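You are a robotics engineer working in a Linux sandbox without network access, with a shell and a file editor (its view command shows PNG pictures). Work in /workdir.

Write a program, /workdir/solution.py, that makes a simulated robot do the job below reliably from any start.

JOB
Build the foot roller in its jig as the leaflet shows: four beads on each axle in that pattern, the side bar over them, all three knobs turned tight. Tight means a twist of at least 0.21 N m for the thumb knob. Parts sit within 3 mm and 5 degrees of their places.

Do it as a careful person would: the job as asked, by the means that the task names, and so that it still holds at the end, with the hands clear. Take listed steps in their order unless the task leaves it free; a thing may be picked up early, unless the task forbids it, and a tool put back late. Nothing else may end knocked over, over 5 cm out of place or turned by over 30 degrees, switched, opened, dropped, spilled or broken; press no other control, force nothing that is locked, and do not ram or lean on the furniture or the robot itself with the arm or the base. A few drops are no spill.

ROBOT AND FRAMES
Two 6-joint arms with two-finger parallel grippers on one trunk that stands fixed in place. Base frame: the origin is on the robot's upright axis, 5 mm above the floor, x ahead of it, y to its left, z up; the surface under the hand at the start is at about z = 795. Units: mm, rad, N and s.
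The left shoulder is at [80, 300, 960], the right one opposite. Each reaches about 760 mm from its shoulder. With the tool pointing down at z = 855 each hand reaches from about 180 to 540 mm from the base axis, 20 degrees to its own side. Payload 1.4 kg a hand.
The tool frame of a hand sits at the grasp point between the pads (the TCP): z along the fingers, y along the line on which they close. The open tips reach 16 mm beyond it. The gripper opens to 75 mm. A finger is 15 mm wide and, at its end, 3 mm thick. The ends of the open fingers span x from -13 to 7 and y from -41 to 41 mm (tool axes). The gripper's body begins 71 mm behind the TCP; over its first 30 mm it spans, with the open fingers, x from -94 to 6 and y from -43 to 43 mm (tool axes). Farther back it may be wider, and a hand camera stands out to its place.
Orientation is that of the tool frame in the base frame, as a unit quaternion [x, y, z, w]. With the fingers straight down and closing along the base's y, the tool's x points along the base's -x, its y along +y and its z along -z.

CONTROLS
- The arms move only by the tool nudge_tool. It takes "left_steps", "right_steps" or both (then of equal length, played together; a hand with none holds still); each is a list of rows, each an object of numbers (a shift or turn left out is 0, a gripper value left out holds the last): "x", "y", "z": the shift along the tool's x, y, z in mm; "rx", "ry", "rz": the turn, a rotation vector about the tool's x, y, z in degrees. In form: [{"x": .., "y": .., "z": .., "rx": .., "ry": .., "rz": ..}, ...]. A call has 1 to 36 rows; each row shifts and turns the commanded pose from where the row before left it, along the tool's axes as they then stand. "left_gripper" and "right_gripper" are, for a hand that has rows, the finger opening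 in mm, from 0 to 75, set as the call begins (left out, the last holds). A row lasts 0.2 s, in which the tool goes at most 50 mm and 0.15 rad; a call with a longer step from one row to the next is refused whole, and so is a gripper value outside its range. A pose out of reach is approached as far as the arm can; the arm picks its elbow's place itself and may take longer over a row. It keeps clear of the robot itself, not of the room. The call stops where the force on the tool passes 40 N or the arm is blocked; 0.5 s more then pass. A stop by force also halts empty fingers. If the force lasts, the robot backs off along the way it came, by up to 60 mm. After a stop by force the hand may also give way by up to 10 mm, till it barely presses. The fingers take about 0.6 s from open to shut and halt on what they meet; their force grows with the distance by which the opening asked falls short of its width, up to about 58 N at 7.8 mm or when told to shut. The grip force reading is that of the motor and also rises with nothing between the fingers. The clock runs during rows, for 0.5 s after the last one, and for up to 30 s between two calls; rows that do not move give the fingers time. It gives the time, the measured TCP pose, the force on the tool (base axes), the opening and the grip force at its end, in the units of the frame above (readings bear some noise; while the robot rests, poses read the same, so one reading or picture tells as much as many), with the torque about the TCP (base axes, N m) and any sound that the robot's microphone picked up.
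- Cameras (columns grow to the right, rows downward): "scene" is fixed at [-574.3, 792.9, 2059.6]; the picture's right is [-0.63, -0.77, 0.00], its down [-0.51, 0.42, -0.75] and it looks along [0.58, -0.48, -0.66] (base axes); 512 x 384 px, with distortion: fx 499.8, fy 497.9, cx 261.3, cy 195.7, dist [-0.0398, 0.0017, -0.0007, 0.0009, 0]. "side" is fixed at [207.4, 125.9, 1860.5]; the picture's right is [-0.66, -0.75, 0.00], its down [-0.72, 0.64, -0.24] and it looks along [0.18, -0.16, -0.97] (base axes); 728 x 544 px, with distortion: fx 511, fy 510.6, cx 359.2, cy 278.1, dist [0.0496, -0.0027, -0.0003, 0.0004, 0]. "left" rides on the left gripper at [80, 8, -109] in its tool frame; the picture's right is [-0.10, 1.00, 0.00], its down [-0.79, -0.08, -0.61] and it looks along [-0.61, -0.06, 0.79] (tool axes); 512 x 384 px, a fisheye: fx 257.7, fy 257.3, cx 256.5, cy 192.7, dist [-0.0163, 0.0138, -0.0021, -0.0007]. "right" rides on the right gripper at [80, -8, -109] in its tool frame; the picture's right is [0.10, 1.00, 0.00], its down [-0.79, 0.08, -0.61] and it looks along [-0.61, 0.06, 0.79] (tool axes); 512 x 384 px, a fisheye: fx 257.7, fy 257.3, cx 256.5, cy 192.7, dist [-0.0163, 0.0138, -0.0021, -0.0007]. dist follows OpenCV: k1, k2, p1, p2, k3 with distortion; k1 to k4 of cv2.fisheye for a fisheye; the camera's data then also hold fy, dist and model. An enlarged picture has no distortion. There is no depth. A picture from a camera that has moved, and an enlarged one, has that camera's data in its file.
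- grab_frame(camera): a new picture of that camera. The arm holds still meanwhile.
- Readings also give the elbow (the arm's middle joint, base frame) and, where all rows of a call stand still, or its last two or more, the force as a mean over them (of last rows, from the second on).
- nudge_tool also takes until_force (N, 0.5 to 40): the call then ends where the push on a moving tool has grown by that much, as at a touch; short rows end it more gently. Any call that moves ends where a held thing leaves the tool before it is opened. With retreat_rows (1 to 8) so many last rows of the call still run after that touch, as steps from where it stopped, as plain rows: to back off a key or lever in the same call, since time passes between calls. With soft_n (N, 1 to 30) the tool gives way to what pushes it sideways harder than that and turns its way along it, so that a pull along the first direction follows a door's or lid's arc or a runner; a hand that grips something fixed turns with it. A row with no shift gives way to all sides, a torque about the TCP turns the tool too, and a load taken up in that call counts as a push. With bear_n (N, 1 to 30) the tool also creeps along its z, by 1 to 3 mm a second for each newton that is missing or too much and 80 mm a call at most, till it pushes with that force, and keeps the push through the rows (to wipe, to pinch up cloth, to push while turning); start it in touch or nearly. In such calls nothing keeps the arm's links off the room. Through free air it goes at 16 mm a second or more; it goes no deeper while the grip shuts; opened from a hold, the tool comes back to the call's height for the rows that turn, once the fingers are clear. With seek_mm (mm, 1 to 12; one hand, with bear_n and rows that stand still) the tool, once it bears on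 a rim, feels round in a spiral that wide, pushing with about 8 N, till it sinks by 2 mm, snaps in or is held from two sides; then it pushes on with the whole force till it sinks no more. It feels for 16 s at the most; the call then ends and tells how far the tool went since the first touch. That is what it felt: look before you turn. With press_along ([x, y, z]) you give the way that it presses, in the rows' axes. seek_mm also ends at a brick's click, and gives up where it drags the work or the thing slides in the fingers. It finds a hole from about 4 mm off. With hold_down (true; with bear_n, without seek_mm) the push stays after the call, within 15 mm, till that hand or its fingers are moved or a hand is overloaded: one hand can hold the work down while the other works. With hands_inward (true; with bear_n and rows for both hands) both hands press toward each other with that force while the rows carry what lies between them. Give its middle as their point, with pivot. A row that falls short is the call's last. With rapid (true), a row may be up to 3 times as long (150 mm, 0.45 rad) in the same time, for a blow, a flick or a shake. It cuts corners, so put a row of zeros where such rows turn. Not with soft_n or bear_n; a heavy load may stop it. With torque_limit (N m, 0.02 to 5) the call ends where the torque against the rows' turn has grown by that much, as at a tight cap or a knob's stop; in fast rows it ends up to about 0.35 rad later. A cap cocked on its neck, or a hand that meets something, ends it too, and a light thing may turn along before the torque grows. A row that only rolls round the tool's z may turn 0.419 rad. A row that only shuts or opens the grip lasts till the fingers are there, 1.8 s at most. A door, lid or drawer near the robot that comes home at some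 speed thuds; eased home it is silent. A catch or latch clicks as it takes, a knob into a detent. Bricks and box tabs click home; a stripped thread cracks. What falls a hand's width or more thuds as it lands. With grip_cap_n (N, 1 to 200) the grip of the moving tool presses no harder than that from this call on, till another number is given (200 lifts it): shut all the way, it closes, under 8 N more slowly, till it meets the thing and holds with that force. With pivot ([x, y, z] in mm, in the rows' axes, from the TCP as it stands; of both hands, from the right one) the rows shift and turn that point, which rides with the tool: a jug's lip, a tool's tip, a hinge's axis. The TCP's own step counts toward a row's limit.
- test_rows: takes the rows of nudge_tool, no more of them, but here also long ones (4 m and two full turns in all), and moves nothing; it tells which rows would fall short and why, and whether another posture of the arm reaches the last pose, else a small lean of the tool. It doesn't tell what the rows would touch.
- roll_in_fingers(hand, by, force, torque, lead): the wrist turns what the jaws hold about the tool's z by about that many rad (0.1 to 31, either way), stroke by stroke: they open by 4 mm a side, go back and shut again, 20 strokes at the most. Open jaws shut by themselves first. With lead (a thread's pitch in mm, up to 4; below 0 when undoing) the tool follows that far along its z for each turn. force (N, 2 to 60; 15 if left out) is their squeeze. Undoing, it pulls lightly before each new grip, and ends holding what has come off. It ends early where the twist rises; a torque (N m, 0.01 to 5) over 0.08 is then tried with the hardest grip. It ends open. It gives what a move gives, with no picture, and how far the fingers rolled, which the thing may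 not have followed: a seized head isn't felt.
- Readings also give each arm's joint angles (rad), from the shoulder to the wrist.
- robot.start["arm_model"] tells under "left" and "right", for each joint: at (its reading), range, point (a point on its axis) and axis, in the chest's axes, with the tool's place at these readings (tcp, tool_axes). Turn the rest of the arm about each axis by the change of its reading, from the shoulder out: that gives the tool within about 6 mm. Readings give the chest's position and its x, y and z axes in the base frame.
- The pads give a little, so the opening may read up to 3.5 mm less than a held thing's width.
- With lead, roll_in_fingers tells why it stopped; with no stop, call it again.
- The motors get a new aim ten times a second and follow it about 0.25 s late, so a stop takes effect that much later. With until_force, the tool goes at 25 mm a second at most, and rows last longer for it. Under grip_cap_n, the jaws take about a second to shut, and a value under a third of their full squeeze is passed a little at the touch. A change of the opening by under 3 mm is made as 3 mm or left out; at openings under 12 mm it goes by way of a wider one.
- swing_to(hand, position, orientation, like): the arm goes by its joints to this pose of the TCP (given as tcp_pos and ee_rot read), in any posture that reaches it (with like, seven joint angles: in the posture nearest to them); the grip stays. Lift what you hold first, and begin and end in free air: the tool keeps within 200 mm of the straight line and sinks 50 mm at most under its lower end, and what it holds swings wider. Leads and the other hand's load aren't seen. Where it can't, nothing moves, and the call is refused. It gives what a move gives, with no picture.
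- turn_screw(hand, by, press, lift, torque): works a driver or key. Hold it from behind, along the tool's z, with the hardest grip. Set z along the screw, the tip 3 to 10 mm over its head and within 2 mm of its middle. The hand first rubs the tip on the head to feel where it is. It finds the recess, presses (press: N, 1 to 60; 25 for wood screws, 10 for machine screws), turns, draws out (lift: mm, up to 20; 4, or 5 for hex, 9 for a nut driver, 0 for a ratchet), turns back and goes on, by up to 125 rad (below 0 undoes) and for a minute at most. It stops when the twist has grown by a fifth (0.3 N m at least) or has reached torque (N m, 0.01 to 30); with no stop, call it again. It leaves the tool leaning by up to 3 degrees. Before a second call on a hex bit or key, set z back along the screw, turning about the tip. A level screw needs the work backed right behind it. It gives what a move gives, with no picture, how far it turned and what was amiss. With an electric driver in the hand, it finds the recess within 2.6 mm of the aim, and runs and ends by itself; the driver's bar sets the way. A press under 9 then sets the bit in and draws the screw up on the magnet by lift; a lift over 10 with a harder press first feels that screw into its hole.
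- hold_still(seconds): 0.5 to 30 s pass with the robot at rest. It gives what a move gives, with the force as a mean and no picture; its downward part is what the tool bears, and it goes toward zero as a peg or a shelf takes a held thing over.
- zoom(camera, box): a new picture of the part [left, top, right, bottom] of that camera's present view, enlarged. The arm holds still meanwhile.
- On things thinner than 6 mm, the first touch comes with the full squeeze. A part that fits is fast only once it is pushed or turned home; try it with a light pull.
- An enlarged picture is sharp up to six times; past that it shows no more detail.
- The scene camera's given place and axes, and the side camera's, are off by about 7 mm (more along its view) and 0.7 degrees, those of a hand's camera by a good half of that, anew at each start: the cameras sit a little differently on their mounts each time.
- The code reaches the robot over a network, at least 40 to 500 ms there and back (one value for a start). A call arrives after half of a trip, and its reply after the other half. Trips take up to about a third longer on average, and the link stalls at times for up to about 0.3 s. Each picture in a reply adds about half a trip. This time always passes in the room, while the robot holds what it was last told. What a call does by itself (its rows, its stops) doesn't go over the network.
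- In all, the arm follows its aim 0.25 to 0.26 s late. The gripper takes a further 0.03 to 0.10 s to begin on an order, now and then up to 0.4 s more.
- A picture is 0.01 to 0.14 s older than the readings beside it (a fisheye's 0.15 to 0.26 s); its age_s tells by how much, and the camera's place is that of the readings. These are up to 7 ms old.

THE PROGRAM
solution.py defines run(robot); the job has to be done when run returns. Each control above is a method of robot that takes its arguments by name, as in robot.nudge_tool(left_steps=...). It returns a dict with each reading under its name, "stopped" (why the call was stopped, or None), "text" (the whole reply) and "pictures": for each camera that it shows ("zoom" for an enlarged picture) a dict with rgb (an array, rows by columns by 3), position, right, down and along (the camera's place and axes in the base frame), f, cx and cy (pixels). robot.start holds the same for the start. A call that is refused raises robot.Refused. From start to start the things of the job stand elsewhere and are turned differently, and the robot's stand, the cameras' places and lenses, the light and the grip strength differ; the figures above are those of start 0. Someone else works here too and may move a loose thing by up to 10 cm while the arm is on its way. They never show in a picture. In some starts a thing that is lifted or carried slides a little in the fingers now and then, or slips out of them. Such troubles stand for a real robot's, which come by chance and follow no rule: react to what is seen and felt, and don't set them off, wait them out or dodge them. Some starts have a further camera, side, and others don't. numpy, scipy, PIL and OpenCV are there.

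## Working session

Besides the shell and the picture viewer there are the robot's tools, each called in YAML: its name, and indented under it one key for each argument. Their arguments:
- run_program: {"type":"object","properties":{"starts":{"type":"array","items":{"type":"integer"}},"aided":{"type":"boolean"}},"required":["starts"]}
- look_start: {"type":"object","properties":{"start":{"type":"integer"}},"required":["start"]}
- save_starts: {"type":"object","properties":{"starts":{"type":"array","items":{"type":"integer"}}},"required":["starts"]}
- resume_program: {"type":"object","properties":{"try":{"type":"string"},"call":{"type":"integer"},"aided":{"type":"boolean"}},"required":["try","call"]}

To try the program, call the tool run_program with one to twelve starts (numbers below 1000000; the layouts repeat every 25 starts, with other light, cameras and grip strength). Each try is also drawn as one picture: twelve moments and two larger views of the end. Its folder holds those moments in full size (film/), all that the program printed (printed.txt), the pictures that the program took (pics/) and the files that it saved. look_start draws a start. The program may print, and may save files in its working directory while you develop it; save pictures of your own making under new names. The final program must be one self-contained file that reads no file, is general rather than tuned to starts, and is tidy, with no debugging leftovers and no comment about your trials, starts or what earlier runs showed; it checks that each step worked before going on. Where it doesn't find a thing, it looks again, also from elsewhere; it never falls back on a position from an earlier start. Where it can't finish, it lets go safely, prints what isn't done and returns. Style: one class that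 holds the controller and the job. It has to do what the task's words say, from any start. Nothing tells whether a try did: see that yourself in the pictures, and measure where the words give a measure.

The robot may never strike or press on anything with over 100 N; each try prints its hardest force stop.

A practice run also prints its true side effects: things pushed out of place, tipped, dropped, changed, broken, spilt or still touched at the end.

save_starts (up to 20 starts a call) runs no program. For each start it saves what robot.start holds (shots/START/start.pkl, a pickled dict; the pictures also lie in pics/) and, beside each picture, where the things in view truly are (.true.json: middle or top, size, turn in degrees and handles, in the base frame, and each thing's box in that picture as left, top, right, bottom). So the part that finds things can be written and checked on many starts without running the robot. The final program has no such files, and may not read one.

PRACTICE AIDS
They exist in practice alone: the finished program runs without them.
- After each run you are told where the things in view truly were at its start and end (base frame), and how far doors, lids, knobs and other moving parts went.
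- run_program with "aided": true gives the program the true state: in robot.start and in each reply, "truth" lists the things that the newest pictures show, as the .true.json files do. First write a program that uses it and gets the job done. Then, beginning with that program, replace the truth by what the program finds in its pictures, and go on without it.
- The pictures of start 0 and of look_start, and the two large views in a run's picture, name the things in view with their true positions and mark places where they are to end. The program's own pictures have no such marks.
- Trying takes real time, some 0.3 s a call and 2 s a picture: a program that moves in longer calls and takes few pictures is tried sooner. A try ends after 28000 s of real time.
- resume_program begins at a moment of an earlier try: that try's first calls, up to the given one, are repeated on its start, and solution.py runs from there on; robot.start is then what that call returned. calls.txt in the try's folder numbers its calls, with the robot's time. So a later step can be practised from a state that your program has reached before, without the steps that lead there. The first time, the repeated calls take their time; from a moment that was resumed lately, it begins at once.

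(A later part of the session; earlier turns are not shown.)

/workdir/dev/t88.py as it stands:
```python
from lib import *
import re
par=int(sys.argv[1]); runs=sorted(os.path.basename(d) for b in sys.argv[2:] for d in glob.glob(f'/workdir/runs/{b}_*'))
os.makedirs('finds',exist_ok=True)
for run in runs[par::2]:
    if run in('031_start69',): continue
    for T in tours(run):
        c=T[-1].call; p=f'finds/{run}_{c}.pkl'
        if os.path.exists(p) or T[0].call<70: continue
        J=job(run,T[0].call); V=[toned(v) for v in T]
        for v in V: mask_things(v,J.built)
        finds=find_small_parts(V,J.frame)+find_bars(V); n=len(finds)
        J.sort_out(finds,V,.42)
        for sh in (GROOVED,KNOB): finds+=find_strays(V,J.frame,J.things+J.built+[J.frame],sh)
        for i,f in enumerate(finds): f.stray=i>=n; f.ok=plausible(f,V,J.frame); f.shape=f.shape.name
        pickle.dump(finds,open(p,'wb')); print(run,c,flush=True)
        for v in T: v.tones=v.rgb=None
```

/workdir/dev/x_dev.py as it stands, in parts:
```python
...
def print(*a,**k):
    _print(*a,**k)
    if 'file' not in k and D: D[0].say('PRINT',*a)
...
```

run_program:
  starts: [75,81,82,84]

```text
start 75: the program ran to its end; ended at 2536 s after 1076 calls; force stops 0; side effects: none; picture: runs/033_start75/film.png
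truly, at the start (base frame, mm): grooved roller bead middle [558.0, -206.0, 814.0], turned -113.0 degrees; knobbly roller bead middle [506.0, 197.0, 818.0], turned -85.0 degrees; knobbly roller bead middle [333.0, -276.0, 818.0], turned -88.0 degrees; grooved roller bead middle [271.0, 151.0, 818.0], turned -112.0 degrees; smooth roller bead middle [421.0, 322.0, 809.0], turned -29.0 degrees; grooved roller bead middle [409.0, -342.0, 815.0], turned 134.0 degrees; grooved roller bead middle [269.0, 252.0, 818.0], turned -108.0 degrees; smooth roller bead middle [325.0, -347.0, 814.0], turned -60.0 degrees; grooved roller bead middle [305.0, -188.0, 818.0], turned -21.0 degrees; knobbly roller bead middle [536.0, -316.0, 818.0], turned 11.0 degrees; knobbly roller bead middle [350.0, 104.0, 818.0], turned 116.0 degrees; grooved roller bead middle [346.0, 280.0, 814.0], turned -62.0 degrees; roller side bar middle [368.0, -35.0, 821.0], turned -88.0 degrees; thumb knob middle [284.0, -105.0, 816.0], turned -1.0 degrees; thumb knob middle [418.0, 133.0, 816.0], turned -145.0 degrees; thumb knob middle [281.0, 80.0, 816.0], turned -168.0 degrees
truly, at the end (base frame, mm): grooved roller bead middle [468.0, -92.0, 834.0], turned -70.0 degrees; knobbly roller bead middle [464.0, 28.0, 886.0], turned -119.0 degrees; knobbly roller bead middle [468.0, -93.0, 860.0], turned -53.0 degrees; grooved roller bead middle [464.0, 28.0, 834.0], turned -94.0 degrees; smooth roller bead middle [466.0, -32.0, 912.0], turned -81.0 degrees; grooved roller bead middle [468.0, -92.0, 912.0], turned -94.0 degrees; grooved roller bead middle [466.0, -32.0, 886.0], turned -102.0 degrees; smooth roller bead middle [466.0, -32.0, 834.0], turned 41.0 degrees; grooved roller bead middle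 [467.0, -32.0, 860.0], turned 11.0 degrees; knobbly roller bead middle [467.0, -93.0, 886.0], turned 111.0 degrees; knobbly roller bead middle [465.0, 27.0, 860.0], turned 102.0 degrees; grooved roller bead middle [464.0, 28.0, 912.0], turned 158.0 degrees; roller side bar middle [466.0, -32.0, 934.0], turned -89.0 degrees; thumb knob middle [466.0, -32.0, 960.0], turned -80.0 degrees; thumb knob middle [468.0, -92.0, 960.0], turned 136.0 degrees; thumb knob middle [465.0, 28.0, 960.0], turned 103.0 degrees
Looking again, as the fingers missed the knobbly bead.
The foot roller is built and its three knobs are tight.

start 81: the program ran to its end; ended at 2740 s after 1159 calls; force stops 0; side effects: none; picture: runs/033_start81/film.png
truly, at the start (base frame, mm): grooved roller bead middle [356.0, -307.0, 817.0], turned 160.0 degrees; knobbly roller bead middle [558.0, -151.0, 813.0], turned 142.0 degrees; knobbly roller bead middle [397.0, -383.0, 817.0], turned -3.0 degrees; grooved roller bead middle [562.0, 138.0, 814.0], turned -14.0 degrees; smooth roller bead middle [271.0, 202.0, 813.0], turned 82.0 degrees; grooved roller bead middle [355.0, -484.0, 808.0], turned -80.0 degrees; grooved roller bead middle [251.0, 127.0, 808.0], turned -92.0 degrees; smooth roller bead middle [264.0, -412.0, 814.0], turned 176.0 degrees; grooved roller bead middle [554.0, -288.0, 813.0], turned -86.0 degrees; knobbly roller bead middle [603.0, -373.0, 808.0], turned 135.0 degrees; knobbly roller bead middle [543.0, -17.0, 817.0], turned -28.0 degrees; grooved roller bead middle [455.0, 250.0, 808.0], turned 86.0 degrees; roller side bar middle [371.0, -107.0, 820.0], turned -92.0 degrees; thumb knob middle [313.0, 1.0, 816.0], turned -135.0 degrees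; thumb knob middle [422.0, 75.0, 816.0], turned -114.0 degrees; thumb knob middle [368.0, 27.0, 816.0], turned -18.0 degrees
truly, at the end (base frame, mm): grooved roller bead middle [467.0, -170.0, 833.0], turned -156.0 degrees; knobbly roller bead middle [467.0, -171.0, 885.0], turned 143.0 degrees; knobbly roller bead middle [467.0, -171.0, 859.0], turned 53.0 degrees; grooved roller bead middle [471.0, -50.0, 833.0], turned -63.0 degrees; smooth roller bead middle [469.0, -111.0, 911.0], turned 14.0 degrees; grooved roller bead middle [469.0, -110.0, 885.0], turned 13.0 degrees; grooved roller bead middle [467.0, -171.0, 911.0], turned -92.0 degrees; smooth roller bead middle [469.0, -111.0, 833.0], turned -65.0 degrees; grooved roller bead middle [469.0, -110.0, 859.0], turned -75.0 degrees; knobbly roller bead middle [471.0, -51.0, 859.0], turned -150.0 degrees; knobbly roller bead middle [471.0, -50.0, 885.0], turned -172.0 degrees; grooved roller bead middle [471.0, -50.0, 911.0], turned 44.0 degrees; roller side bar middle [469.0, -111.0, 934.0], turned -92.0 degrees; thumb knob middle [471.0, -50.0, 959.0], turned 143.0 degrees; thumb knob middle [469.0, -110.0, 959.0], turned 175.0 degrees; thumb knob middle [467.0, -170.0, 959.0], turned -93.0 degrees
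Looking again, as the knobbly bead left the fingers.
The foot roller is built and its three knobs are tight.

start 82: the program ran to its end; ended at 2050 s after 928 calls; force stops 0; side effects: none; picture: runs/033_start82/film.png
truly, at the start (base frame, mm): grooved roller bead middle [337.0, -196.0, 815.0], turned -93.0 degrees; knobbly roller bead middle [619.0, 30.0, 811.0], turned -90.0 degrees; knobbly roller bead middle [506.0, -403.0, 815.0], turned -126.0 degrees; grooved roller bead middle [343.0, 22.0, 815.0], turned 26.0 degrees; smooth roller bead middle [494.0, 138.0, 815.0], turned -22.0 degrees; grooved roller bead middle [295.0, -403.0, 811.0], turned 109.0 degrees; grooved roller bead middle [563.0, 146.0, 815.0], turned 106.0 degrees; smooth roller bead middle [358.0, -468.0, 806.0], turned -96.0 degrees; grooved roller bead middle [519.0, -310.0, 815.0], turned -12.0 degrees; knobbly roller bead middle [589.0, -409.0, 812.0], turned 131.0 degrees; knobbly roller bead middle [525.0, 23.0, 815.0], turned -101.0 degrees; grooved roller bead middle [434.0, 267.0, 806.0], turned 143.0 degrees; roller side bar middle [426.0, -113.0, 818.0], turned -94.0 degrees; thumb knob middle [354.0, -290.0, 813.0], turned -68.0 degrees; thumb knob middle [460.0, 23.0, 813.0], turned -84.0 degrees; thumb knob middle [411.0, 42.0, 813.0], turned -96.0 degrees
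truly, at the end (base frame, mm): grooved roller bead middle [524.0, -119.0, 883.0], turned -60.0 degrees; knobbly roller bead middle [527.0, -59.0, 883.0], turned -127.0 degrees; knobbly roller bead middle [520.0, -179.0, 857.0], turned -74.0 degrees; grooved roller bead middle [520.0, -179.0, 831.0], turned 7.0 degrees; smooth roller bead middle [523.0, -120.0, 909.0], turned -6.0 degrees; grooved roller bead middle [520.0, -179.0, 909.0], turned -149.0 degrees; grooved roller bead middle [527.0, -59.0, 831.0], turned 72.0 degrees; smooth roller bead middle [523.0, -119.0, 831.0], turned -54.0 degrees; grooved roller bead middle [523.0, -119.0, 857.0], turned 46.0 degrees; knobbly roller bead middle [520.0, -179.0, 883.0], turned 172.0 degrees; knobbly roller bead middle [527.0, -60.0, 857.0], turned -57.0 degrees; grooved roller bead middle [527.0, -59.0, 909.0], turned 97.0 degrees; roller side bar middle [523.0, -119.0, 931.0], turned -93.0 degrees; thumb knob middle [523.0, -119.0, 957.0], turned -107.0 degrees; thumb knob middle [527.0, -59.0, 957.0], turned -141.0 degrees; thumb knob middle [520.0, -179.0, 957.0], turned 166.0 degrees
The foot roller is built and its three knobs are tight.

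start 84: the program ran to its end; ended at 2292 s after 1065 calls; force stops 0; side effects: none; picture: runs/033_start84/film.png
truly, at the start (base frame, mm): grooved roller bead middle [421.0, -221.0, 816.0], turned -95.0 degrees; knobbly roller bead middle [564.0, 103.0, 816.0], turned 47.0 degrees; knobbly roller bead middle [334.0, -288.0, 816.0], turned -95.0 degrees; grooved roller bead middle [317.0, -143.0, 816.0], turned -112.0 degrees; smooth roller bead middle [552.0, 210.0, 816.0], turned 175.0 degrees; grooved roller bead middle [303.0, -361.0, 812.0], turned 45.0 degrees; grooved roller bead middle [418.0, 194.0, 816.0], turned -96.0 degrees; smooth roller bead middle [494.0, -303.0, 816.0], turned -95.0 degrees; grooved roller bead middle [295.0, -221.0, 816.0], turned -102.0 degrees; knobbly roller bead middle [588.0, -11.0, 813.0], turned 156.0 degrees; knobbly roller bead middle [450.0, 108.0, 816.0], turned -95.0 degrees; grooved roller bead middle [304.0, 179.0, 812.0], turned 153.0 degrees; roller side bar middle [397.0, -53.0, 819.0], turned -95.0 degrees; thumb knob middle [363.0, 128.0, 815.0], turned 31.0 degrees; thumb knob middle [292.0, 71.0, 807.0], turned 111.0 degrees; thumb knob middle [328.0, -37.0, 815.0], turned 48.0 degrees
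truly, at the end (base frame, mm): grooved roller bead middle [495.0, -62.0, 858.0], turned -48.0 degrees; knobbly roller bead middle [500.0, -3.0, 858.0], turned 20.0 degrees; knobbly roller bead middle [489.0, -122.0, 884.0], turned -61.0 degrees; grooved roller bead middle [489.0, -121.0, 832.0], turned -129.0 degrees; smooth roller bead middle [495.0, -61.0, 910.0], turned 123.0 degrees; grooved roller bead middle [489.0, -121.0, 910.0], turned -179.0 degrees; grooved roller bead middle [500.0, -2.0, 832.0], turned -121.0 degrees; smooth roller bead middle [495.0, -62.0, 832.0], turned -23.0 degrees; grooved roller bead middle [495.0, -61.0, 884.0], turned -85.0 degrees; knobbly roller bead middle [500.0, -2.0, 884.0], turned 133.0 degrees; knobbly roller bead middle [490.0, -122.0, 858.0], turned -99.0 degrees; grooved roller bead middle [500.0, -2.0, 910.0], turned 67.0 degrees; roller side bar middle [494.0, -62.0, 933.0], turned -95.0 degrees; thumb knob middle [489.0, -122.0, 958.0], turned -61.0 degrees; thumb knob middle [500.0, -2.0, 958.0], turned 146.0 degrees; thumb knob middle [495.0, -62.0, 958.0], turned -22.0 degrees
Looking again, as the thumb knob isn't where it was seen.
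The foot roller is built and its three knobs are tight.
```

```bash
cd /workdir/dev && export OMP_NUM_THREADS=1 && cat o1.txt o2.txt | wc -l; ps aux | grep -c "t88.py"; python3 - <<'E'
import glob,re
R={}
for f in sorted(glob.glob('/workdir/runs/033_*/log.txt')):
    L=open(f).read().split('\n')
    for i,l in enumerate(L):
        m=re.search(r'(ABSENT|PRESENT) (\w+) \w+ (\w+)',l)
        if m:
            k=re.search(r'fit@(\d+) height_of (\S+) \[.*\| \S+ \S+ (\S+?)\]',L[i-1]); R.setdefault((m[2],m[1]),[]).append('%s z%s %s:%s%s'%(k[2],k[3],f[23:25],k[1],'' if (m[3]=='True')==(m[1]=='PRESENT') else ' WRONG'))
for k in sorted(R):
    r=sorted(R[k]); print(k,len(r),'med',r[len(r)//2][:4],r[:5] if k[1]=='PRESENT' else r[-5:])
E
python3 t87.py 033 | tail -8; grep -B3 -A1 "missed" ../runs/033_start75/log.txt | cut -c1-150; grep "settle False" ../runs/033_*/log.txt | cut -c9-150
```

```text
51
1
('grooved', 'ABSENT') 24 med 0.10 ['0.15 z-2.3 81:731', '0.15 z1.1 75:815', '0.15 z1.1 84:668', '0.16 z0.9 82:665', '0.17 z0.9 81:788']
('grooved', 'PRESENT') 24 med 0.44 ['0.29 z0.3 75:448', '0.37 z0.1 84:440', '0.39 z0.2 81:282', '0.39 z0.8 82:279', '0.39 z0.8 84:227']
('knobbly', 'ABSENT') 18 med 0.13 ['0.15 z-2.7 84:452', '0.16 z-2.6 75:640', '0.16 z-2.7 81:455', '0.16 z0.5 81:508', '0.16 z0.5 81:625']
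('knobbly', 'PRESENT') 16 med 0.38 ['0.29 z0.1 81:334', '0.30 z0.8 84:332', '0.33 z0.5 75:333', '0.36 z0.3 82:546', '0.36 z0.4 75:628']
('side', 'ABSENT') 4 med 0.16 ['0.12 z6.0 84:721', '0.13 z6.7 75:873', '0.16 z7.1 81:850', '0.16 z7.6 82:725']
('side', 'PRESENT') 4 med 0.43 ['0.37 z-0.6 75:910', '0.43 z-0.0 81:999', '0.43 z-0.4 84:776', '0.44 z-0.2 82:763']
('smooth', 'ABSENT') 8 med 0.10 ['0.06 z4.3 81:75', '0.10 z0.3 75:701', '0.12 z0.2 81:678', '0.14 z0.0 82:558', '0.14 z0.1 84:558']
('smooth', 'PRESENT') 8 med 0.54 ['0.42 z0.8 84:120', '0.46 z0.9 75:117', '0.47 z0.8 81:117', '0.48 z0.7 82:118', '0.54 z0.3 82:600']
('thumb', 'ABSENT') 13 med 0.09 ['0.11 z2.4 75:922', '0.12 z2.8 75:972', '0.12 z6.1 82:882', '0.12 z6.4 81:1114', '0.14 z2.5 75:1023']
('thumb', 'PRESENT') 12 med 0.58 ['0.50 z5.3 81:1048', '0.55 z5.5 82:814', '0.55 z5.7 84:824', '0.57 z5.2 81:1150', '0.57 z5.4 82:919']
   50 12 [0.63 4.09 1.58 0.  ] [1.11 2.06 0.49 0.  ] -2.3
   70 9 [0.36 4.14 2.   0.  ] [0.9  0.88 1.25 0.  ] 3.1
   90 9 [0.62 5.11 1.78 0.11] [1.37 2.5  1.55 0.31] 2.6
   110 10 [-0.8  3.4  1.1  0. ] [0.7  0.83 0.3  0.  ] 2.4
   130 17 [-1.57  2.95  1.    0.  ] [0.68 0.68 0.   0.  ] 1.8
   150 10 [-2.63  2.32  1.    0.  ] [0.95 0.65 0.   0.  ] 1.5
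[461 1084] take right k(529,-319,22 t0) lean 30 head 36 merit 11.0
[473 1116]   settle False 6 [-0.4 -0.6 0.4 | 3.8 1.5 7.3]
[475 1120]   fit@466 take 0.71 [-0.6 0.7 0.0 | 1.4 0.2 -1.0]
[475 1120] PRINT Looking again, as the fingers missed the knobbly bead.
[581 1342] parts B(363,-37,25 t0)/0.66 s(417,319,13 t0)/0.65 T(413,130,19 t0)/0.61 T(278,-107,20 t0)/0.57 k(529,-319,22 t0)/0.56 T(277,78,20 t0)/0.56 
033_start75/log.txt:[473 1116]   settle False 6 [-0.4 -0.6 0.4 | 3.8 1.5 7.3]
033_start81/log.txt:[871 2150]   settle False 2 [-0.7 0.8 0.2 | -1.0 -0.5 2.3]
033_start81/log.txt:[875 2155]   settle False 2 [-0.7 0.8 0.1 | -1.0 -0.6 2.4]
033_start81/log.txt:[879 2160]   settle False 2 [-0.7 0.8 0.1 | -0.9 -0.6 2.5]
033_start81/log.txt:[883 2165]   settle False 2 [-0.7 0.8 0.1 | -1.0 -0.6 2.5]
033_start81/log.txt:[900 2189]   settle False 2 [-0.2 0.5 0.2 | -0.6 0.3 1.9]
033_start81/log.txt:[925 2224]   settle False 2 [-0.2 0.1 -0.2 | -0.5 -2.1 1.4]
033_start81/log.txt:[929 2229]   settle False 2 [-0.1 0.3 -0.2 | -0.6 -1.8 0.6]
033_start81/log.txt:[969 2286]   settle False 11 [-0.4 0.3 -0.5 | -3.5 -2.9 -4.3]
```

```bash
cd /workdir && dev/mk.sh && wc -l solution.py src/*.py && cat dev/mk.sh && ls dev | head -150 | tr '\n' ' '
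```

```text
  1751 solution.py
   399 src/a_geom.py
   142 src/b_shapes.py
   181 src/c_sight.py
   212 src/d_find.py
   253 src/e_plan.py
   564 src/f_job.py
  3502 total
#!/bin/bash
cd /workdir; if [ -z "$1" ]; then cat src/*.py > solution.py; else cat src/*.py dev/x_dev.py dev/x_$1.py > solution.py; fi; python3 -c "import solution"
F0.pkl F1.pkl F12.pkl F15.pkl F18.pkl F19.pkl F20.pkl F22.pkl F23.pkl F3.pkl F5.pkl F8.pkl armfit.py ba1.py ba_006_start0.pkl ba_006_start1.pkl ba_006_start25.pkl base.py beadpairs.pkl boxfit.py cache cal0.pkl cal1.pkl cam.py d0.pkl d1.pkl d12.pkl d15.pkl d18.pkl d19.pkl d20.pkl d22.pkl d23.pkl d3.pkl d5.pkl d8.pkl e.py e1.py ed.py f0.pkl f1.pkl f12.pkl f15.pkl f18.pkl f19.pkl f20.pkl f22.pkl f23.pkl f3.pkl f5.pkl f8.pkl finds knobpairs.pkl lib.py lying.pkl mk.sh mont.py mv.py o1 o1.txt o2 o2.txt ortho.py prep.py reach.py resume.txt sc_023_start1.pkl sc_023_start1.png sc_023_start23.pkl sc_023_start23.png sc_027_start10.pkl sc_027_start10.png sc_027_start11.pkl sc_027_start11.png sc_027_start13.pkl sc_027_start13.png sc_027_start14.pkl sc_027_start14.png sc_027_start16.pkl sc_027_start16.png sc_027_start17.pkl sc_027_start17.png sc_027_start21.pkl sc_027_start21.png sc_027_start24.pkl sc_027_start24.png sift1.py src_023 src_028 src_029b src_031 src_032 src_ctx3 stats.py sv.py sw1.pkl sw2.pkl sw6.pkl t1.py t10.py t11.py t12.py t13.py t14.py t15.py t16.py t17.py t18.py t19.py t2.py t20.py t21.py t22.py t23.py t24.py t25.py t26.py t27.py t28.py t29.py t3.py t30.py t31.py t32.py t33.py t34.py t35.py t36.py t37.py t38.py t39.py t4.py t40.py t41.py t42.py t43.py t44.py t45.py t46.py t47.py t48.py t49.py t5.py t50.py t51.py t52.py t53.py t6.py t60.py t61.py 
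```

```bash
cd /workdir && cat src/f_job.py
```

```text
# ---------------------------------------------------------------- the job

# Where the left hand looks from at first (x, y, height over the table, heading, lean); the right one mirrors it.
SURVEY = [(330, 420, 155, 20, -10), (330, 300, 135, 70, -15), (480, 340, 125, 60, 0), (500, 330, 125, 0, 15),
          (505, 330, 125, -85, 0), (440, 320, 135, -60, -10), (300, 300, 135, 0, -15), (300, 160, 135, -80, -10),
          (290, 150, 145, -10, -10), (300, 60, 155, 0, 0), (360, 90, 215, -35, 40), (490, 70, 245, 15, 45),
          (480, 120, 245, -75, 45), (480, 130, 300, -15, 42), (565, 230, 215, -5, 28), (390, 200, 205, -15, 20),
          (330, 360, 190, -30, 20)]
TABLE_GUESS = 795
# How far a started knob still has to go down its thread, at 1 mm a turn.
THREAD = 5.6
# The leaflet's steps: each part, and its seat along the frame and over the lower bar.
LAYERS = [(SMOOTH, GROOVED), (GROOVED, KNOBBLY), (GROOVED, KNOBBLY), (SMOOTH, GROOVED)]
STEPS = ([(outer if x else middle, x, 13 + 26 * level)
          for level, (middle, outer) in enumerate(LAYERS) for x in sorted(AXLES, key=abs)]
         + [(BAR, 0, SHOULDER + 8)] + [(KNOB, x, SHOULDER + 27.5) for x in sorted(AXLES, key=abs)])


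class FootRollerJob:
    """Drives the two arms and builds the roller.

    A LookupError means that something is not where it was thought to be: the step begins again with a new look.
    A RuntimeError ends the job.
    """

    def __init__(self, robot):
        self.robot, self.reply = robot, robot.start
        self.arms = [make_arm(robot.start, name) for name in ("left", "right")]
        self.lenses = robot.start["pictures"]
        self.things, self.built, self.doubted, self.failed, self.close_views = [], [], [], [], []
        self.chance = np.random.default_rng(0)
        self.frame = self.clutter = None

    # ------------------------------------------------------------ moving

    def note(self, reply):
        self.reply = reply
        for arm in self.arms:
            joints = read_joints(arm, reply)
            arm.slack = np.clip(arm.slack + (joints - arm.joints) / 0.0026, -1, 1)
            arm.joints, arm.gap = joints, reply[arm.name + "_finger_gap"]

    def play(self, arm, aims, gap=None, **options):
        """Sends joint aims as rows; tells whether they all ran."""
        if gap is not None:
            options[arm.name + "_gripper"] = float(gap)
        rows = []
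        for goal in np.clip(aims, *(arm.limits + [0.004, -0.004]).T):
            for arm.aim in between(arm, arm.aim, goal, 46):
                command = chain(arm, arm.aim)[0]
                step, arm.command = inv(arm.command) @ command, command
                values = np.r_[step[:3, 3], rotvec(step[:3, :3]) / DEG].tolist()
                rows.append(dict(zip(("x", "y", "z", "rx", "ry", "rz"), values)))
        for first in range(0, len(rows), 36):
            self.note(self.robot.nudge_tool(**{arm.name + "_steps": rows[first:first + 36]}, **options))
            cut_short = self.reply["stopped"] or "out of reach" in self.reply["text"]
            if cut_short:
                arm.aim, arm.command = arm.joints, chain(arm, arm.joints)[0]
                self.anchor(arm)
            if arm.load and arm.gap < 10:
                lost, arm.load = arm.load, None
                raise LookupError(f"the {lost.shape.name} left the fingers")
            if cut_short:
                return False
        return True

    def anchor(self, arm):
        """Sets the arm's command anew where the arm is, as rows count from a command that a stop leaves unknown."""
        aim = aim_for(arm, arm.joints, 0)
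        command = chain(arm, aim)[0]
        with suppress(self.robot.Refused):
            self.note(self.robot.swing_to(hand=arm.name, position=command[:3, 3].tolist(),
                                          orientation=Rotation.from_matrix(command[:3, :3]).as_quat().tolist(),
                                          like=list(self.reply[arm.name + "_joint angles"])))
            arm.aim, arm.command = aim, command

    def relax(self, arm, rows=1, **options):
        """Stays, and no longer pushes against anything."""
        return self.play(arm, [aim_for(arm, arm.joints, 0)] * rows, **options)

    def partner(self, arm):
        return self.arms[arm is self.arms[0]]

    def room(self, arm=None, without=None):
        """What an arm has to keep clear of."""
        things = [thing for thing in self.things + self.built + [self.frame] if thing is not without]
        points = [apply(thing.pose, thing.shape.skin) for thing in things] + [self.clutter]
        points += [PEDESTAL + each.base * [1, 1, 0] for each in self.arms]
        if arm:
            other = self.partner(arm)
            forearm = apply(shoulder_seat(other), np.linspace(*chain(other, other.joints)[1][2:4], 8))
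            points += [apply(tool_pose(other), HAND_SKIN)] + [forearm + 35 * way for way in (EX, -EX, EY, -EY, -EZ)]
        return Record(things=things, points=np.vstack(points), frame=self.frame, load=arm and arm.load, failed=self.failed)

    def travel(self, arm, goal, gap=None):
        """Goes over whatever is in the way to a posture."""
        for _ in range(2):
            stops = route(self.room(arm), arm, goal, max(arm.gap, gap or 0))
            path, way, aims = [arm.joints], np.zeros(6), []
            for i, stop in enumerate(stops):
                path += between(arm, path[-1], stop, 40 if i < len(stops) - 3 else 18)
            for last, q in zip(path, path[1:]):
                way = np.clip(way + (q - last) / 0.01, -1, 1)
                aims.append(aim_for(arm, q, way))
            if self.play(arm, aims + 3 * aims[-1:], gap):
                self.anchor(arm)
                return
        raise RuntimeError(f"the {arm.name} arm is stopped on its way")

    def park(self, arm, make_way=False):
        """Takes an arm to its resting place, or higher up still to make way for the other one."""
        rest = arm.stations[-1] + make_way * np.array([0, -0.3, -0.15, 0.1, 0, 0])
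        if norm(arm.joints - rest) > 0.1:
            self.travel(arm, rest)

    def glide(self, arm, goal, pace, pivot=(0, 0, 0), press=0.0, rest=2, **options):
        """Takes a point of the tool straight to where it is in the goal pose, so many mm a row."""
        handle = rigid(shift=pivot)
        start = tool_pose(arm) @ handle
        step = difference(goal @ handle, start)
        aims, last, way = [], arm.joints, np.zeros(6)
        for part in np.linspace(0, 1, int(max(norm(step[3:]), 150 * norm(step[:3])) / pace) + 2)[1:]:
            q = motor_joints(arm, stepped(start, part * step) @ inv(handle), arm.slack)
            way, last = np.clip(way + (q - last) / 0.003, -1, 1), q
            aims.append(aim_for(arm, q + arm.faults[3] * abs(way) * (np.sign(way) - arm.slack), way, press))
        return self.play(arm, aims + aims[-1:] * rest, **options)

    def settle(self, arm, goal, tolerance, pivot=(0, 0, 0), tries=10):
        """Inches toward a pose until the turn and a point's shift are within tolerance; tells whether they are."""
        handle, kick = rigid(shift=pivot), np.full(6, 1.3)
        for left in range(tries, -1, -1):
            miss = difference(goal @ handle, tool_pose(arm) @ handle) / tolerance
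            if abs(miss).max() < 1 or not left:
                return abs(miss).max() < 1
            start = arm.joints
            effects = joint_effects(arm, start, apply(chain(arm, start)[0], pivot)) / np.c_[tolerance]
            step = trim_step(effects, miss)
            way = np.sign(step)
            step += arm.faults[3] * abs(way) * (way - arm.slack)
            idle = 0.3 * arm.slack * (way == 0)
            if not self.play(arm, [aim_for(arm, start + step, way * push + idle) for push in (kick, 0.9)]):
                return False
            kick = np.where(way * (arm.joints - start) < 0.3 * abs(step), kick + 0.25, kick)
            kick = np.where(way * (arm.joints - start) > abs(step) + 0.003, kick - 0.2, kick)

    def sink(self, arm, depth, pace=3, **options):
        """Lowers the hand from the shoulder alone, which keeps it true sideways; gives how far it went."""
        start, height = arm.joints, tool_pose(arm)[2, 3]
        shoulder = np.eye(6)[1]
        turn = -depth / joint_effects(arm, start, chain(arm, start)[0][:3, 3])[5, 1]
        turns = np.linspace(0, turn, int(abs(depth) / pace) + 2).tolist() + [turn]
        self.play(arm, [aim_for(arm, start + part * shoulder, np.sign(turn) * shoulder) for part in turns], **options)
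        return height - tool_pose(arm)[2, 3]

    # ------------------------------------------------------------ looking

    def look(self, arm, point=None, radius=30):
        """A view from an arm's camera: the wide one, or one enlarged round a point."""
        if point is None:
            picture = self.robot.grab_frame(camera=arm.name)["pictures"][arm.name]
        else:
            wide = make_view(self.lenses[arm.name], arm)
            half = np.clip(wide.focal[0] * np.arctan(radius / norm(point - wide.pose[:3, 3])), 43, 170)
            middle = np.clip(project(wide, point), half, np.array(wide.rgb.shape[1::-1]) - 1 - half)
            box = np.r_[middle - half, middle + half].astype(int).tolist()
            picture = self.robot.zoom(camera=arm.name, box=box)["pictures"]["zoom"]
        view = make_view(picture, arm)
        view.tones = tones_of(view.rgb, 0.6 if point is None else 1.1)
        view.open = np.pad(np.ones_like(view.rgb[4:-4, 4:-4, 0]), 4)
        view.hands = [(tool_pose(each), each.gap) for each in self.arms]
        if point is None or norm(point - view.pose[:3, 3]) > 260:
            mask_hand(view, camera_seat(arm), 2.5 if self.frame else 6)
        return view

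    def first_tour(self, change):
        """Wide views of the table from places that are safe before anything is known."""
        views = []
        for arm in self.arms:
            for station in arm.stations:
                self.play(arm, [station + [0.06 * change * arm.side, 0, 0, 0, 0, 0.25 * change]] * 6)
                views.append(self.look(arm))
        return views

    def tour(self):
        """Wide views of the table, each time from somewhat different places."""
        views, self.close_views = self.close_views, []
        for arm in self.arms:
            self.park_both()
            for station in arm.stations:
                station = np.clip(station + self.chance.uniform(-0.06, 0.06, 6), *arm.limits.T)
                if clearance(self.room(arm), arm, station, 0) > 25:
                    self.travel(arm, station, 0)
                    views.append(self.look(arm))
        return views

    def survey(self):
        """Calibrates the arms on what they see of the table, and finds the frame and the parts."""
        for arm in self.arms:
            arm.stations = [solve_joints(arm, rigid(tool_turn(heading * DEG * arm.side, lean * DEG),
                                                    [x, y * arm.side, TABLE_GUESS + z]))
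                            for x, y, z, heading, lean in SURVEY]
            self.play(arm, [solve_joints(arm, shifted(arm.command, [-30, 20 * arm.side, 80]))], gap=0)
        taken = []
        for change in (0, 1, -1):
            taken += self.first_tour(change)
            spots, miss = calibrate(self.arms, taken)
            level = table_frame(spots, TABLE_GUESS)
            views = [Record(**vars(view) | dict(pose=level @ view.pose, hands=[])) for view in taken]
            for arm, view in product(self.arms, views):
                if view.hand == arm.name:
                    mask_hand(view, camera_seat(arm), 2.5)
            frame = find_frame(views)
            if miss < 0.003 and frame and frame.score > 0.33:
                break
        else:
            raise RuntimeError("the jig with the axles isn't found")
        for arm in self.arms:
            arm.level = level
        self.frame = levelled(frame)
        self.find_parts(views)
        self.clutter = find_clutter(apply(level, spots), self.frame, self.things)

    def find_parts(self, views):
        """Takes the likeliest finds for the parts that are still to be built in."""
        for view in views:
            mask_things(view, self.built)
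        finds = find_small_parts(views, self.frame) + find_bars(views)
        missing = self.sort_out(finds, views, 0.42)
        for shape, kinds in ((GROOVED, (GROOVED, KNOBBLY, SMOOTH)), (KNOB, (KNOB,))):
            if any(kind.name in missing for kind in kinds):
                finds += find_strays(views, self.frame, self.things + self.built + [self.frame], shape)
        self.sort_out(finds, views, 0.25)

    def credit(self, place):
        """How much a find counts: less far from the board, and less where a close look has shown nothing."""
        return (np.interp(on_board(self.frame, place), [-250, -40], [0.75, 1])
                * 0.85 ** sum(norm(place - other) < 10 for other in self.doubted))

    def sort_out(self, finds, views, least):
        """Keeps as many finds of each kind as are needed, of those that score enough; names what is missing."""
        finds = [Record(shape=find.shape, pose=find.pose, score=find.score * self.credit(find.pose[:3, 3])) for find in finds]
        missing, self.things = [shape.name for shape, _, _ in STEPS[len(self.built):]], []
        for find in distinct([find for find in finds if find.score > least and plausible(find, views, self.frame)]):
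            if find.shape.name in missing:
                missing.remove(find.shape.name)
                self.things.append(levelled(find))
        return missing

    def post(self, arm, point, tools):
        """Brings a hand's camera to where it sees a point from the side, past the other hand in these poses."""
        post = vantage(self.room(arm), arm, point, np.vstack([apply(tool, HAND_SKIN) for tool in tools]),
                       heading_of(tools[0]))
        self.travel(arm, arm.stations[-1] if post is None else post)

    def views_at_frame(self, thing, margin):
        """Both cameras' enlarged views of a thing, their poses corrected by what is built."""
        views = [self.look(arm, thing.pose[:3, 3] - 10 * EZ, thing.shape.span + margin) for arm in self.arms]
        changes = [register(view, thing, [self.frame, *self.built]) for view in views]
        for view in views:
            view.hands = [(change @ tool, gap) for change, (tool, gap) in zip(changes, view.hands)]
        return views

    def see_load(self, arm, at_frame=True):
        """Finds where the held part is, as seen from the tool, and gives its pose; at the frame, by both cameras."""
        tool = tool_pose(arm)
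        held = moved(arm.load, tool)
        if at_frame:
            views = self.views_at_frame(held, 10)
        else:
            views = [self.look(arm, held.pose[:3, 3] - 10 * EZ, held.shape.span + 10)]
        found = fit_held(held, tool, views, self.built)
        if found.score > (0.25 if at_frame else 0.41):
            arm.load.pose = inv(tool) @ found.pose
        elif at_frame:
            raise LookupError(f"the {held.shape.name} can't be made out in the fingers")
        return tool @ arm.load.pose

    def height_of(self, part):
        """How far over its seat a part is seen on its axle; infinite if it isn't seen near it."""
        views = self.views_at_frame(part, 20)
        found = best_fit(part.shape, [shifted(part.pose, z * EZ) for z in (0, 5)], views, [0.01, 0.01, 0.003, 0.5, 0.5, 4],
                         (5, 4, 3, 2, 1.5, 1, 0.7), others=self.built)
        return (found.pose - part.pose)[2, 3] if found.score > 0.24 else np.inf

    def on_axle(self, part, expected):
        """Whether a part is seen on its seat, or a knob on its thread; in doubt, both cameras take a better look."""
        limit = 7.2 if part.shape is KNOB else 3
        if expected and abs(self.height_of(part)) < limit:
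            return True
        self.park_both()
        for arm in self.arms:
            self.post(arm, part.pose[:3, 3], [tool_pose(self.partner(arm))])
        return abs(self.height_of(part)) < limit

    # ------------------------------------------------------------ handling

    def park_both(self):
        for arm in sorted(self.arms, key=lambda arm: norm(arm.joints - arm.stations[-1])):
            self.park(arm)

    def take(self, grasp):
        """Picks a loose thing up, after a close look at it."""
        arm, thing, shape = grasp.arm, grasp.thing, grasp.thing.shape
        other = self.partner(arm)
        self.park(other, make_way=other.side * grasp.tool[1, 3] > 170)
        self.travel(arm, motor_joints(arm, shifted(grasp.tool, HOVER * grasp.up)), grasp.gap)
        self.failed.append(grasp.tool)
        view = self.look(arm, thing.pose[:3, 3], shape.span + 5)
        found = best_fit(shape, [thing.pose] + comb(shape, [thing.pose], level_shifts(16), [view]), [view],
                         [0.02, 0.02, 0.03, 4, 4, 1.5], (8, 6, 5, 4, 3, 2, 2), others=self.room(without=thing).things)
        if found.score < 0.41 or norm((found.pose - thing.pose)[:3, 3]) > 12:
            self.doubted.append(thing.pose[:3, 3])
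            self.close_views = [view]
            raise LookupError(f"the {shape.name} isn't where it was seen")
        tool = found.pose @ inv(thing.pose) @ grasp.tool
        self.glide(arm, shifted(tool, 4 * grasp.up), 8)
        self.settle(arm, tool, [0.035] * 3 + [1.5] * 3, tries=6)
        if norm((tool_pose(arm) - tool)[:3, 3]) < 7:
            self.relax(arm, 7, gap=0, grip_cap_n=shape.squeeze)
        if abs(arm.gap + 1 - grasp.width) > 4:
            self.release(arm, grasp.gap, HOVER * grasp.up)
            raise LookupError(f"the fingers missed the {shape.name}")
        self.failed.pop()
        arm.load = Record(shape=shape, pose=inv(tool_pose(arm)) @ found.pose, origin=grasp)
        if arm.load.pose[2, 2] > 0 and shape is not KNOB:
            arm.load.pose = arm.load.pose @ FLIP
        self.things = [each for each in self.things if each is not thing]
        self.glide(arm, shifted(tool, HOVER * grasp.up), 8, rest=3)
        self.see_load(arm, at_frame=False)

    def release(self, arm, gap, retreat):
        arm.load = None
        self.relax(arm, 4, gap=gap)
        self.glide(arm, shifted(tool_pose(arm), retreat), 8)

    def set_down(self, grasp):
        """Puts the held part on the table where a grasp has it."""
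        arm = grasp.arm
        grasp = grasp_of(self.room(), arm, grasp.thing, inv(arm.load.pose)) or grasp
        self.travel(arm, motor_joints(arm, shifted(grasp.tool, HOVER * grasp.up)))
        self.glide(arm, shifted(grasp.tool, 4 * EZ), 6)
        self.settle(arm, shifted(grasp.tool, 4 * EZ), [0.035] * 3 + [3, 3, 2])
        self.sink(arm, 7)
        self.release(arm, grasp.gap, HOVER * grasp.up)
        self.things.append(grasp.thing)

    def next_move(self, shape, ways):
        """A lift that suits one of the ways; or else a lift and a drop that free such a part, or move a neighbour."""
        stock = [thing for thing in self.things if thing.shape is shape]
        crowd = [thing for thing in self.things for each in stock if thing is not each
                 and thing_distance(each, apply(thing.pose, thing.shape.skin)).min() < 45]
        for tight in (False, True):
            options = [Record(lift=grasp, drop=None, merit=grasp.merit + way.merit) for thing in stock for way in ways
                       if (grasp := grasp_of(self.room(without=thing), way.arm, thing, way.grip, tight))]
            for thing in stock:
                if not options or best_of(options).merit < 4:
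                    options += moves(self.room(without=thing), self.arms, thing, ways, tight)
            for thing in crowd if not options else []:
                options += moves(self.room(without=thing), self.arms, thing, [], tight)
            if options:
                return best_of(options)
        raise LookupError(f"no {shape.name} is seen where a hand can take it")

    def fetch(self, part):
        """Picks up a part so that it can go on its seat."""
        ways = holds(self.room(), self.arms, part)
        if not ways:
            raise RuntimeError(f"no hand reaches the seat of the {part.shape.name}")
        for _ in range(6):
            move = self.next_move(part.shape, ways)
            self.take(move.lift)
            if not move.drop:
                return
            self.set_down(move.drop)
            if move.drop.thing.pose[2, 2] < 0.99:
                self.find_parts(self.tour())
        raise LookupError(f"the {part.shape.name} doesn't come to lie as it is needed")

    def line_up(self, arm, goal, rounds):
        """Brings the held part to a pose at the frame, by what both cameras see."""
        shape = arm.load.shape
        for _ in range(rounds):
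            self.see_load(arm)
            before = arm.joints
            self.settle(arm, goal @ inv(arm.load.pose), shape.tolerance, apply(arm.load.pose, -shape.foot * EZ), 15)
            if arm.joints is before:
                return

    def stir(self, arm, goal):
        """Rubs the held part lightly round a pose until it drops."""
        height = tool_pose(arm)[2, 3]
        for i, radius in enumerate(np.linspace(0, 3.5, 9)):
            step = np.r_[0.004 * radius * (-1) ** i * EZ, radius * rot(1.7 * i * EZ)[:, 0]]
            self.glide(arm, stepped(goal, step) @ inv(arm.load.pose), 2, press=2.5, rest=0)
            if tool_pose(arm)[2, 3] < height - 7:
                return

    def enter(self, arm, way, gate):
        """Gets the held part past the height at which it could come to rest on the axle."""
        shape = arm.load.shape

        def through():
            return (self.see_load(arm) - way.goal)[2, 3] < gate - (1 if shape is KNOB else 5)

        for again, ahead in enumerate((0, 0, 1.5, -1.5, 0)):
            goal = shifted(way.goal, (gate + 4) * EZ + ahead * heading_of(tool_pose(arm)))
            self.line_up(arm, goal, 4 if again or shape is BAR or shape is KNOB else 1)
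            self.sink(arm, 16, 2)
            if through():
                return
            if shape is not KNOB:
                self.stir(arm, shifted(way.goal, (gate - 2) * EZ))
                if through():
                    return
            self.glide(arm, shifted(way.goal, (gate + 9) * EZ) @ inv(arm.load.pose), 3)
            if through():
                return
        raise LookupError(f"the {shape.name} doesn't go on its axle")

    def mount(self, part):
        """Puts the held part on its axle and lets go of it; a knob is started on its thread."""
        arm, shape = next(arm for arm in self.arms if arm.load), part.shape
        way = descent(self.room(), arm, part, inv(arm.load.pose))
        if not way:
            raise LookupError(f"the {shape.name} lies too far askew in the fingers")

        def tool_at(height):
            return shifted(way.goal, height * EZ) @ inv(arm.load.pose)

        self.travel(arm, motor_joints(arm, tool_at(way.top + 9)))
        self.post(self.partner(arm), apply(way.goal, (way.top / 2 - 8) * EZ),
                  [shifted(way.goal, height * EZ) @ rigid(rot(-EZ * turn)) @ way.grip
                   for height in (way.top, way.lowest) for turn in np.arange(0, way.sweep + 0.3, 0.4)])
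        self.anchor(arm)
        self.enter(arm, way, way.top)
        if shape is KNOB:
            self.twist(arm, way, way.sweep, press=2)
            self.release(arm, shape.width + 14, 12 * EZ)
            return
        if shape is not BAR:
            shoulder = way.top - (STUD_TOP - SHOULDER)
            self.glide(arm, tool_at(shoulder + 7), 4)
            self.enter(arm, way, shoulder)
        for press in (0.5, 2, 4):
            left = (shifted(part.pose, way.lowest * EZ) - tool_pose(arm) @ arm.load.pose)[:3, 3]
            if left[2] < -3:
                self.glide(arm, shifted(tool_pose(arm), left), 4, press=press)
        self.release(arm, shape.width + 10, (way.top + 9 - way.lowest) * EZ)

    def twist(self, arm, way, angle, press=1):
        """Turns the hand clockwise about an axle; gives the torque against it."""
        tool = tool_pose(arm)
        goal = way.goal @ rigid(rot(-EZ * angle), -EZ * angle / (2 * np.pi)) @ inv(way.goal) @ tool
        self.glide(arm, goal, 15, apply(inv(tool) @ way.goal, 10 * EZ), press)
        return self.reply[arm.name + "_ft_torque"][2]

    def tighten(self, part):
        """Turns a started knob down, stroke by stroke, until it twice resists firmly."""
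        way, height = stroke(self.room(), self.arms, part), min(self.height_of(part), THREAD)
        arm, wide, free, firm = way.arm, KNOB.width + 14, [], 0
        self.things.append(Record(shape=KNOB, pose=shifted(part.pose, height * EZ)))
        self.park(self.partner(arm))
        self.travel(arm, motor_joints(arm, shifted(way.goal, (way.top + 9) * EZ) @ way.grip), wide)
        self.things.pop()
        for count in range(1, 70):
            start = shifted(way.goal, max(height, 0) * EZ) @ way.grip
            self.glide(arm, start, 17, 5 * EZ)
            self.settle(arm, start, [0.04, 0.04, 0.15, 1.5, 1.5, 2], 5 * EZ)
            self.relax(arm, 4, gap=0, grip_cap_n=KNOB.squeeze)
            if abs(arm.gap - KNOB.width) > 5:
                self.release(arm, wide, 12 * EZ)
                raise LookupError("the fingers missed the thumb knob on its thread")
            pieces, limit = 1 if height > 0.9 else int(way.sweep / 0.35), np.median(free or [0.1]) + 0.4
            for _ in range(pieces):
                torque = self.twist(arm, way, way.sweep / pieces)
                firm = firm + 1 if torque > limit else firm
                if torque > limit:
                    break
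                free.append(torque)
                height -= way.sweep / pieces / (2 * np.pi)
            else:
                firm = 0
            self.relax(arm, 3, gap=wide)
            self.anchor(arm)
            if firm == 2:
                self.glide(arm, shifted(tool_pose(arm), (way.top + 9) * EZ), 8)
                if 1.5 < self.height_of(part) < way.top:
                    raise RuntimeError("the thumb knob jams before it is down")
                return
            if count % 5 == 0:
                seen = self.height_of(part)
                height = seen if seen < way.top else height
        raise RuntimeError("the thumb knob doesn't get tight")

    def put_back(self, arm):
        """Lifts the held part off the axles and puts it where it was; if it is caught on an axle, it is left there."""
        held = moved(arm.load, tool_pose(arm))
        skin = apply(inv(self.frame.pose) @ held.pose, held.shape.skin)
        if thing_distance(self.frame, held.pose[:3, 3]) < 25 and skin[:, 2].min() < STUD_TOP + 8:
            goal = shifted(tool_pose(arm), (STUD_TOP + 18 - skin[:, 2].min()) * EZ)
            self.glide(arm, goal, 4)
            if (goal - tool_pose(arm))[2, 3] > 11:
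                self.release(arm, held.shape.width + 10, (goal - tool_pose(arm))[:3, 3])
                return
        self.set_down(arm.load.origin)

    def let_go(self):
        """Puts back what a hand still holds, and draws both hands back."""
        for arm in self.arms:
            if arm.load:
                try:
                    self.put_back(arm)
                except LookupError as trouble:
                    print(f"While letting go, {trouble}.")
        self.park_both()

    def attempt(self, action, part):
        try:
            action(part)
            return True
        except LookupError as trouble:
            print(f"Looking again, as {trouble}.")
            self.let_go()
            return False

    def finish(self, part, expected):
        """Makes sure that a part is on its axle, and turns a knob tight; tells whether that is done."""
        for again in range(3):
            if not self.on_axle(part, expected and not again):
                return False
            if part.shape is not KNOB or self.attempt(self.tighten, part):
                return True
        return False

    def add(self, part):
        """Does one step of the leaflet."""
        brought = False
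        for _ in range(8):
            held = self.attempt(self.fetch, part)
            brought |= held
            if brought and self.finish(part, held and self.attempt(self.mount, part)):
                self.built.append(part)
                return
            self.find_parts(self.tour())
        raise RuntimeError(f"the {part.shape.name} could not be put in its place")

    def build(self):
        try:
            self.survey()
            for shape, x, z in STEPS[len(self.built):]:
                self.add(Record(shape=shape, pose=self.frame.pose @ rigid(shift=(x, 0, z))))
            self.park_both()
            print("The foot roller is built and its three knobs are tight.")
        except (RuntimeError, self.robot.Refused) as trouble:
            print(f"Not done, as {trouble}. Still missing:", ", ".join(step[0].name for step in STEPS[len(self.built):]))
            if self.frame:
                with suppress(RuntimeError, self.robot.Refused):
                    self.let_go()


def run(robot):
    FootRollerJob(robot).build()
```

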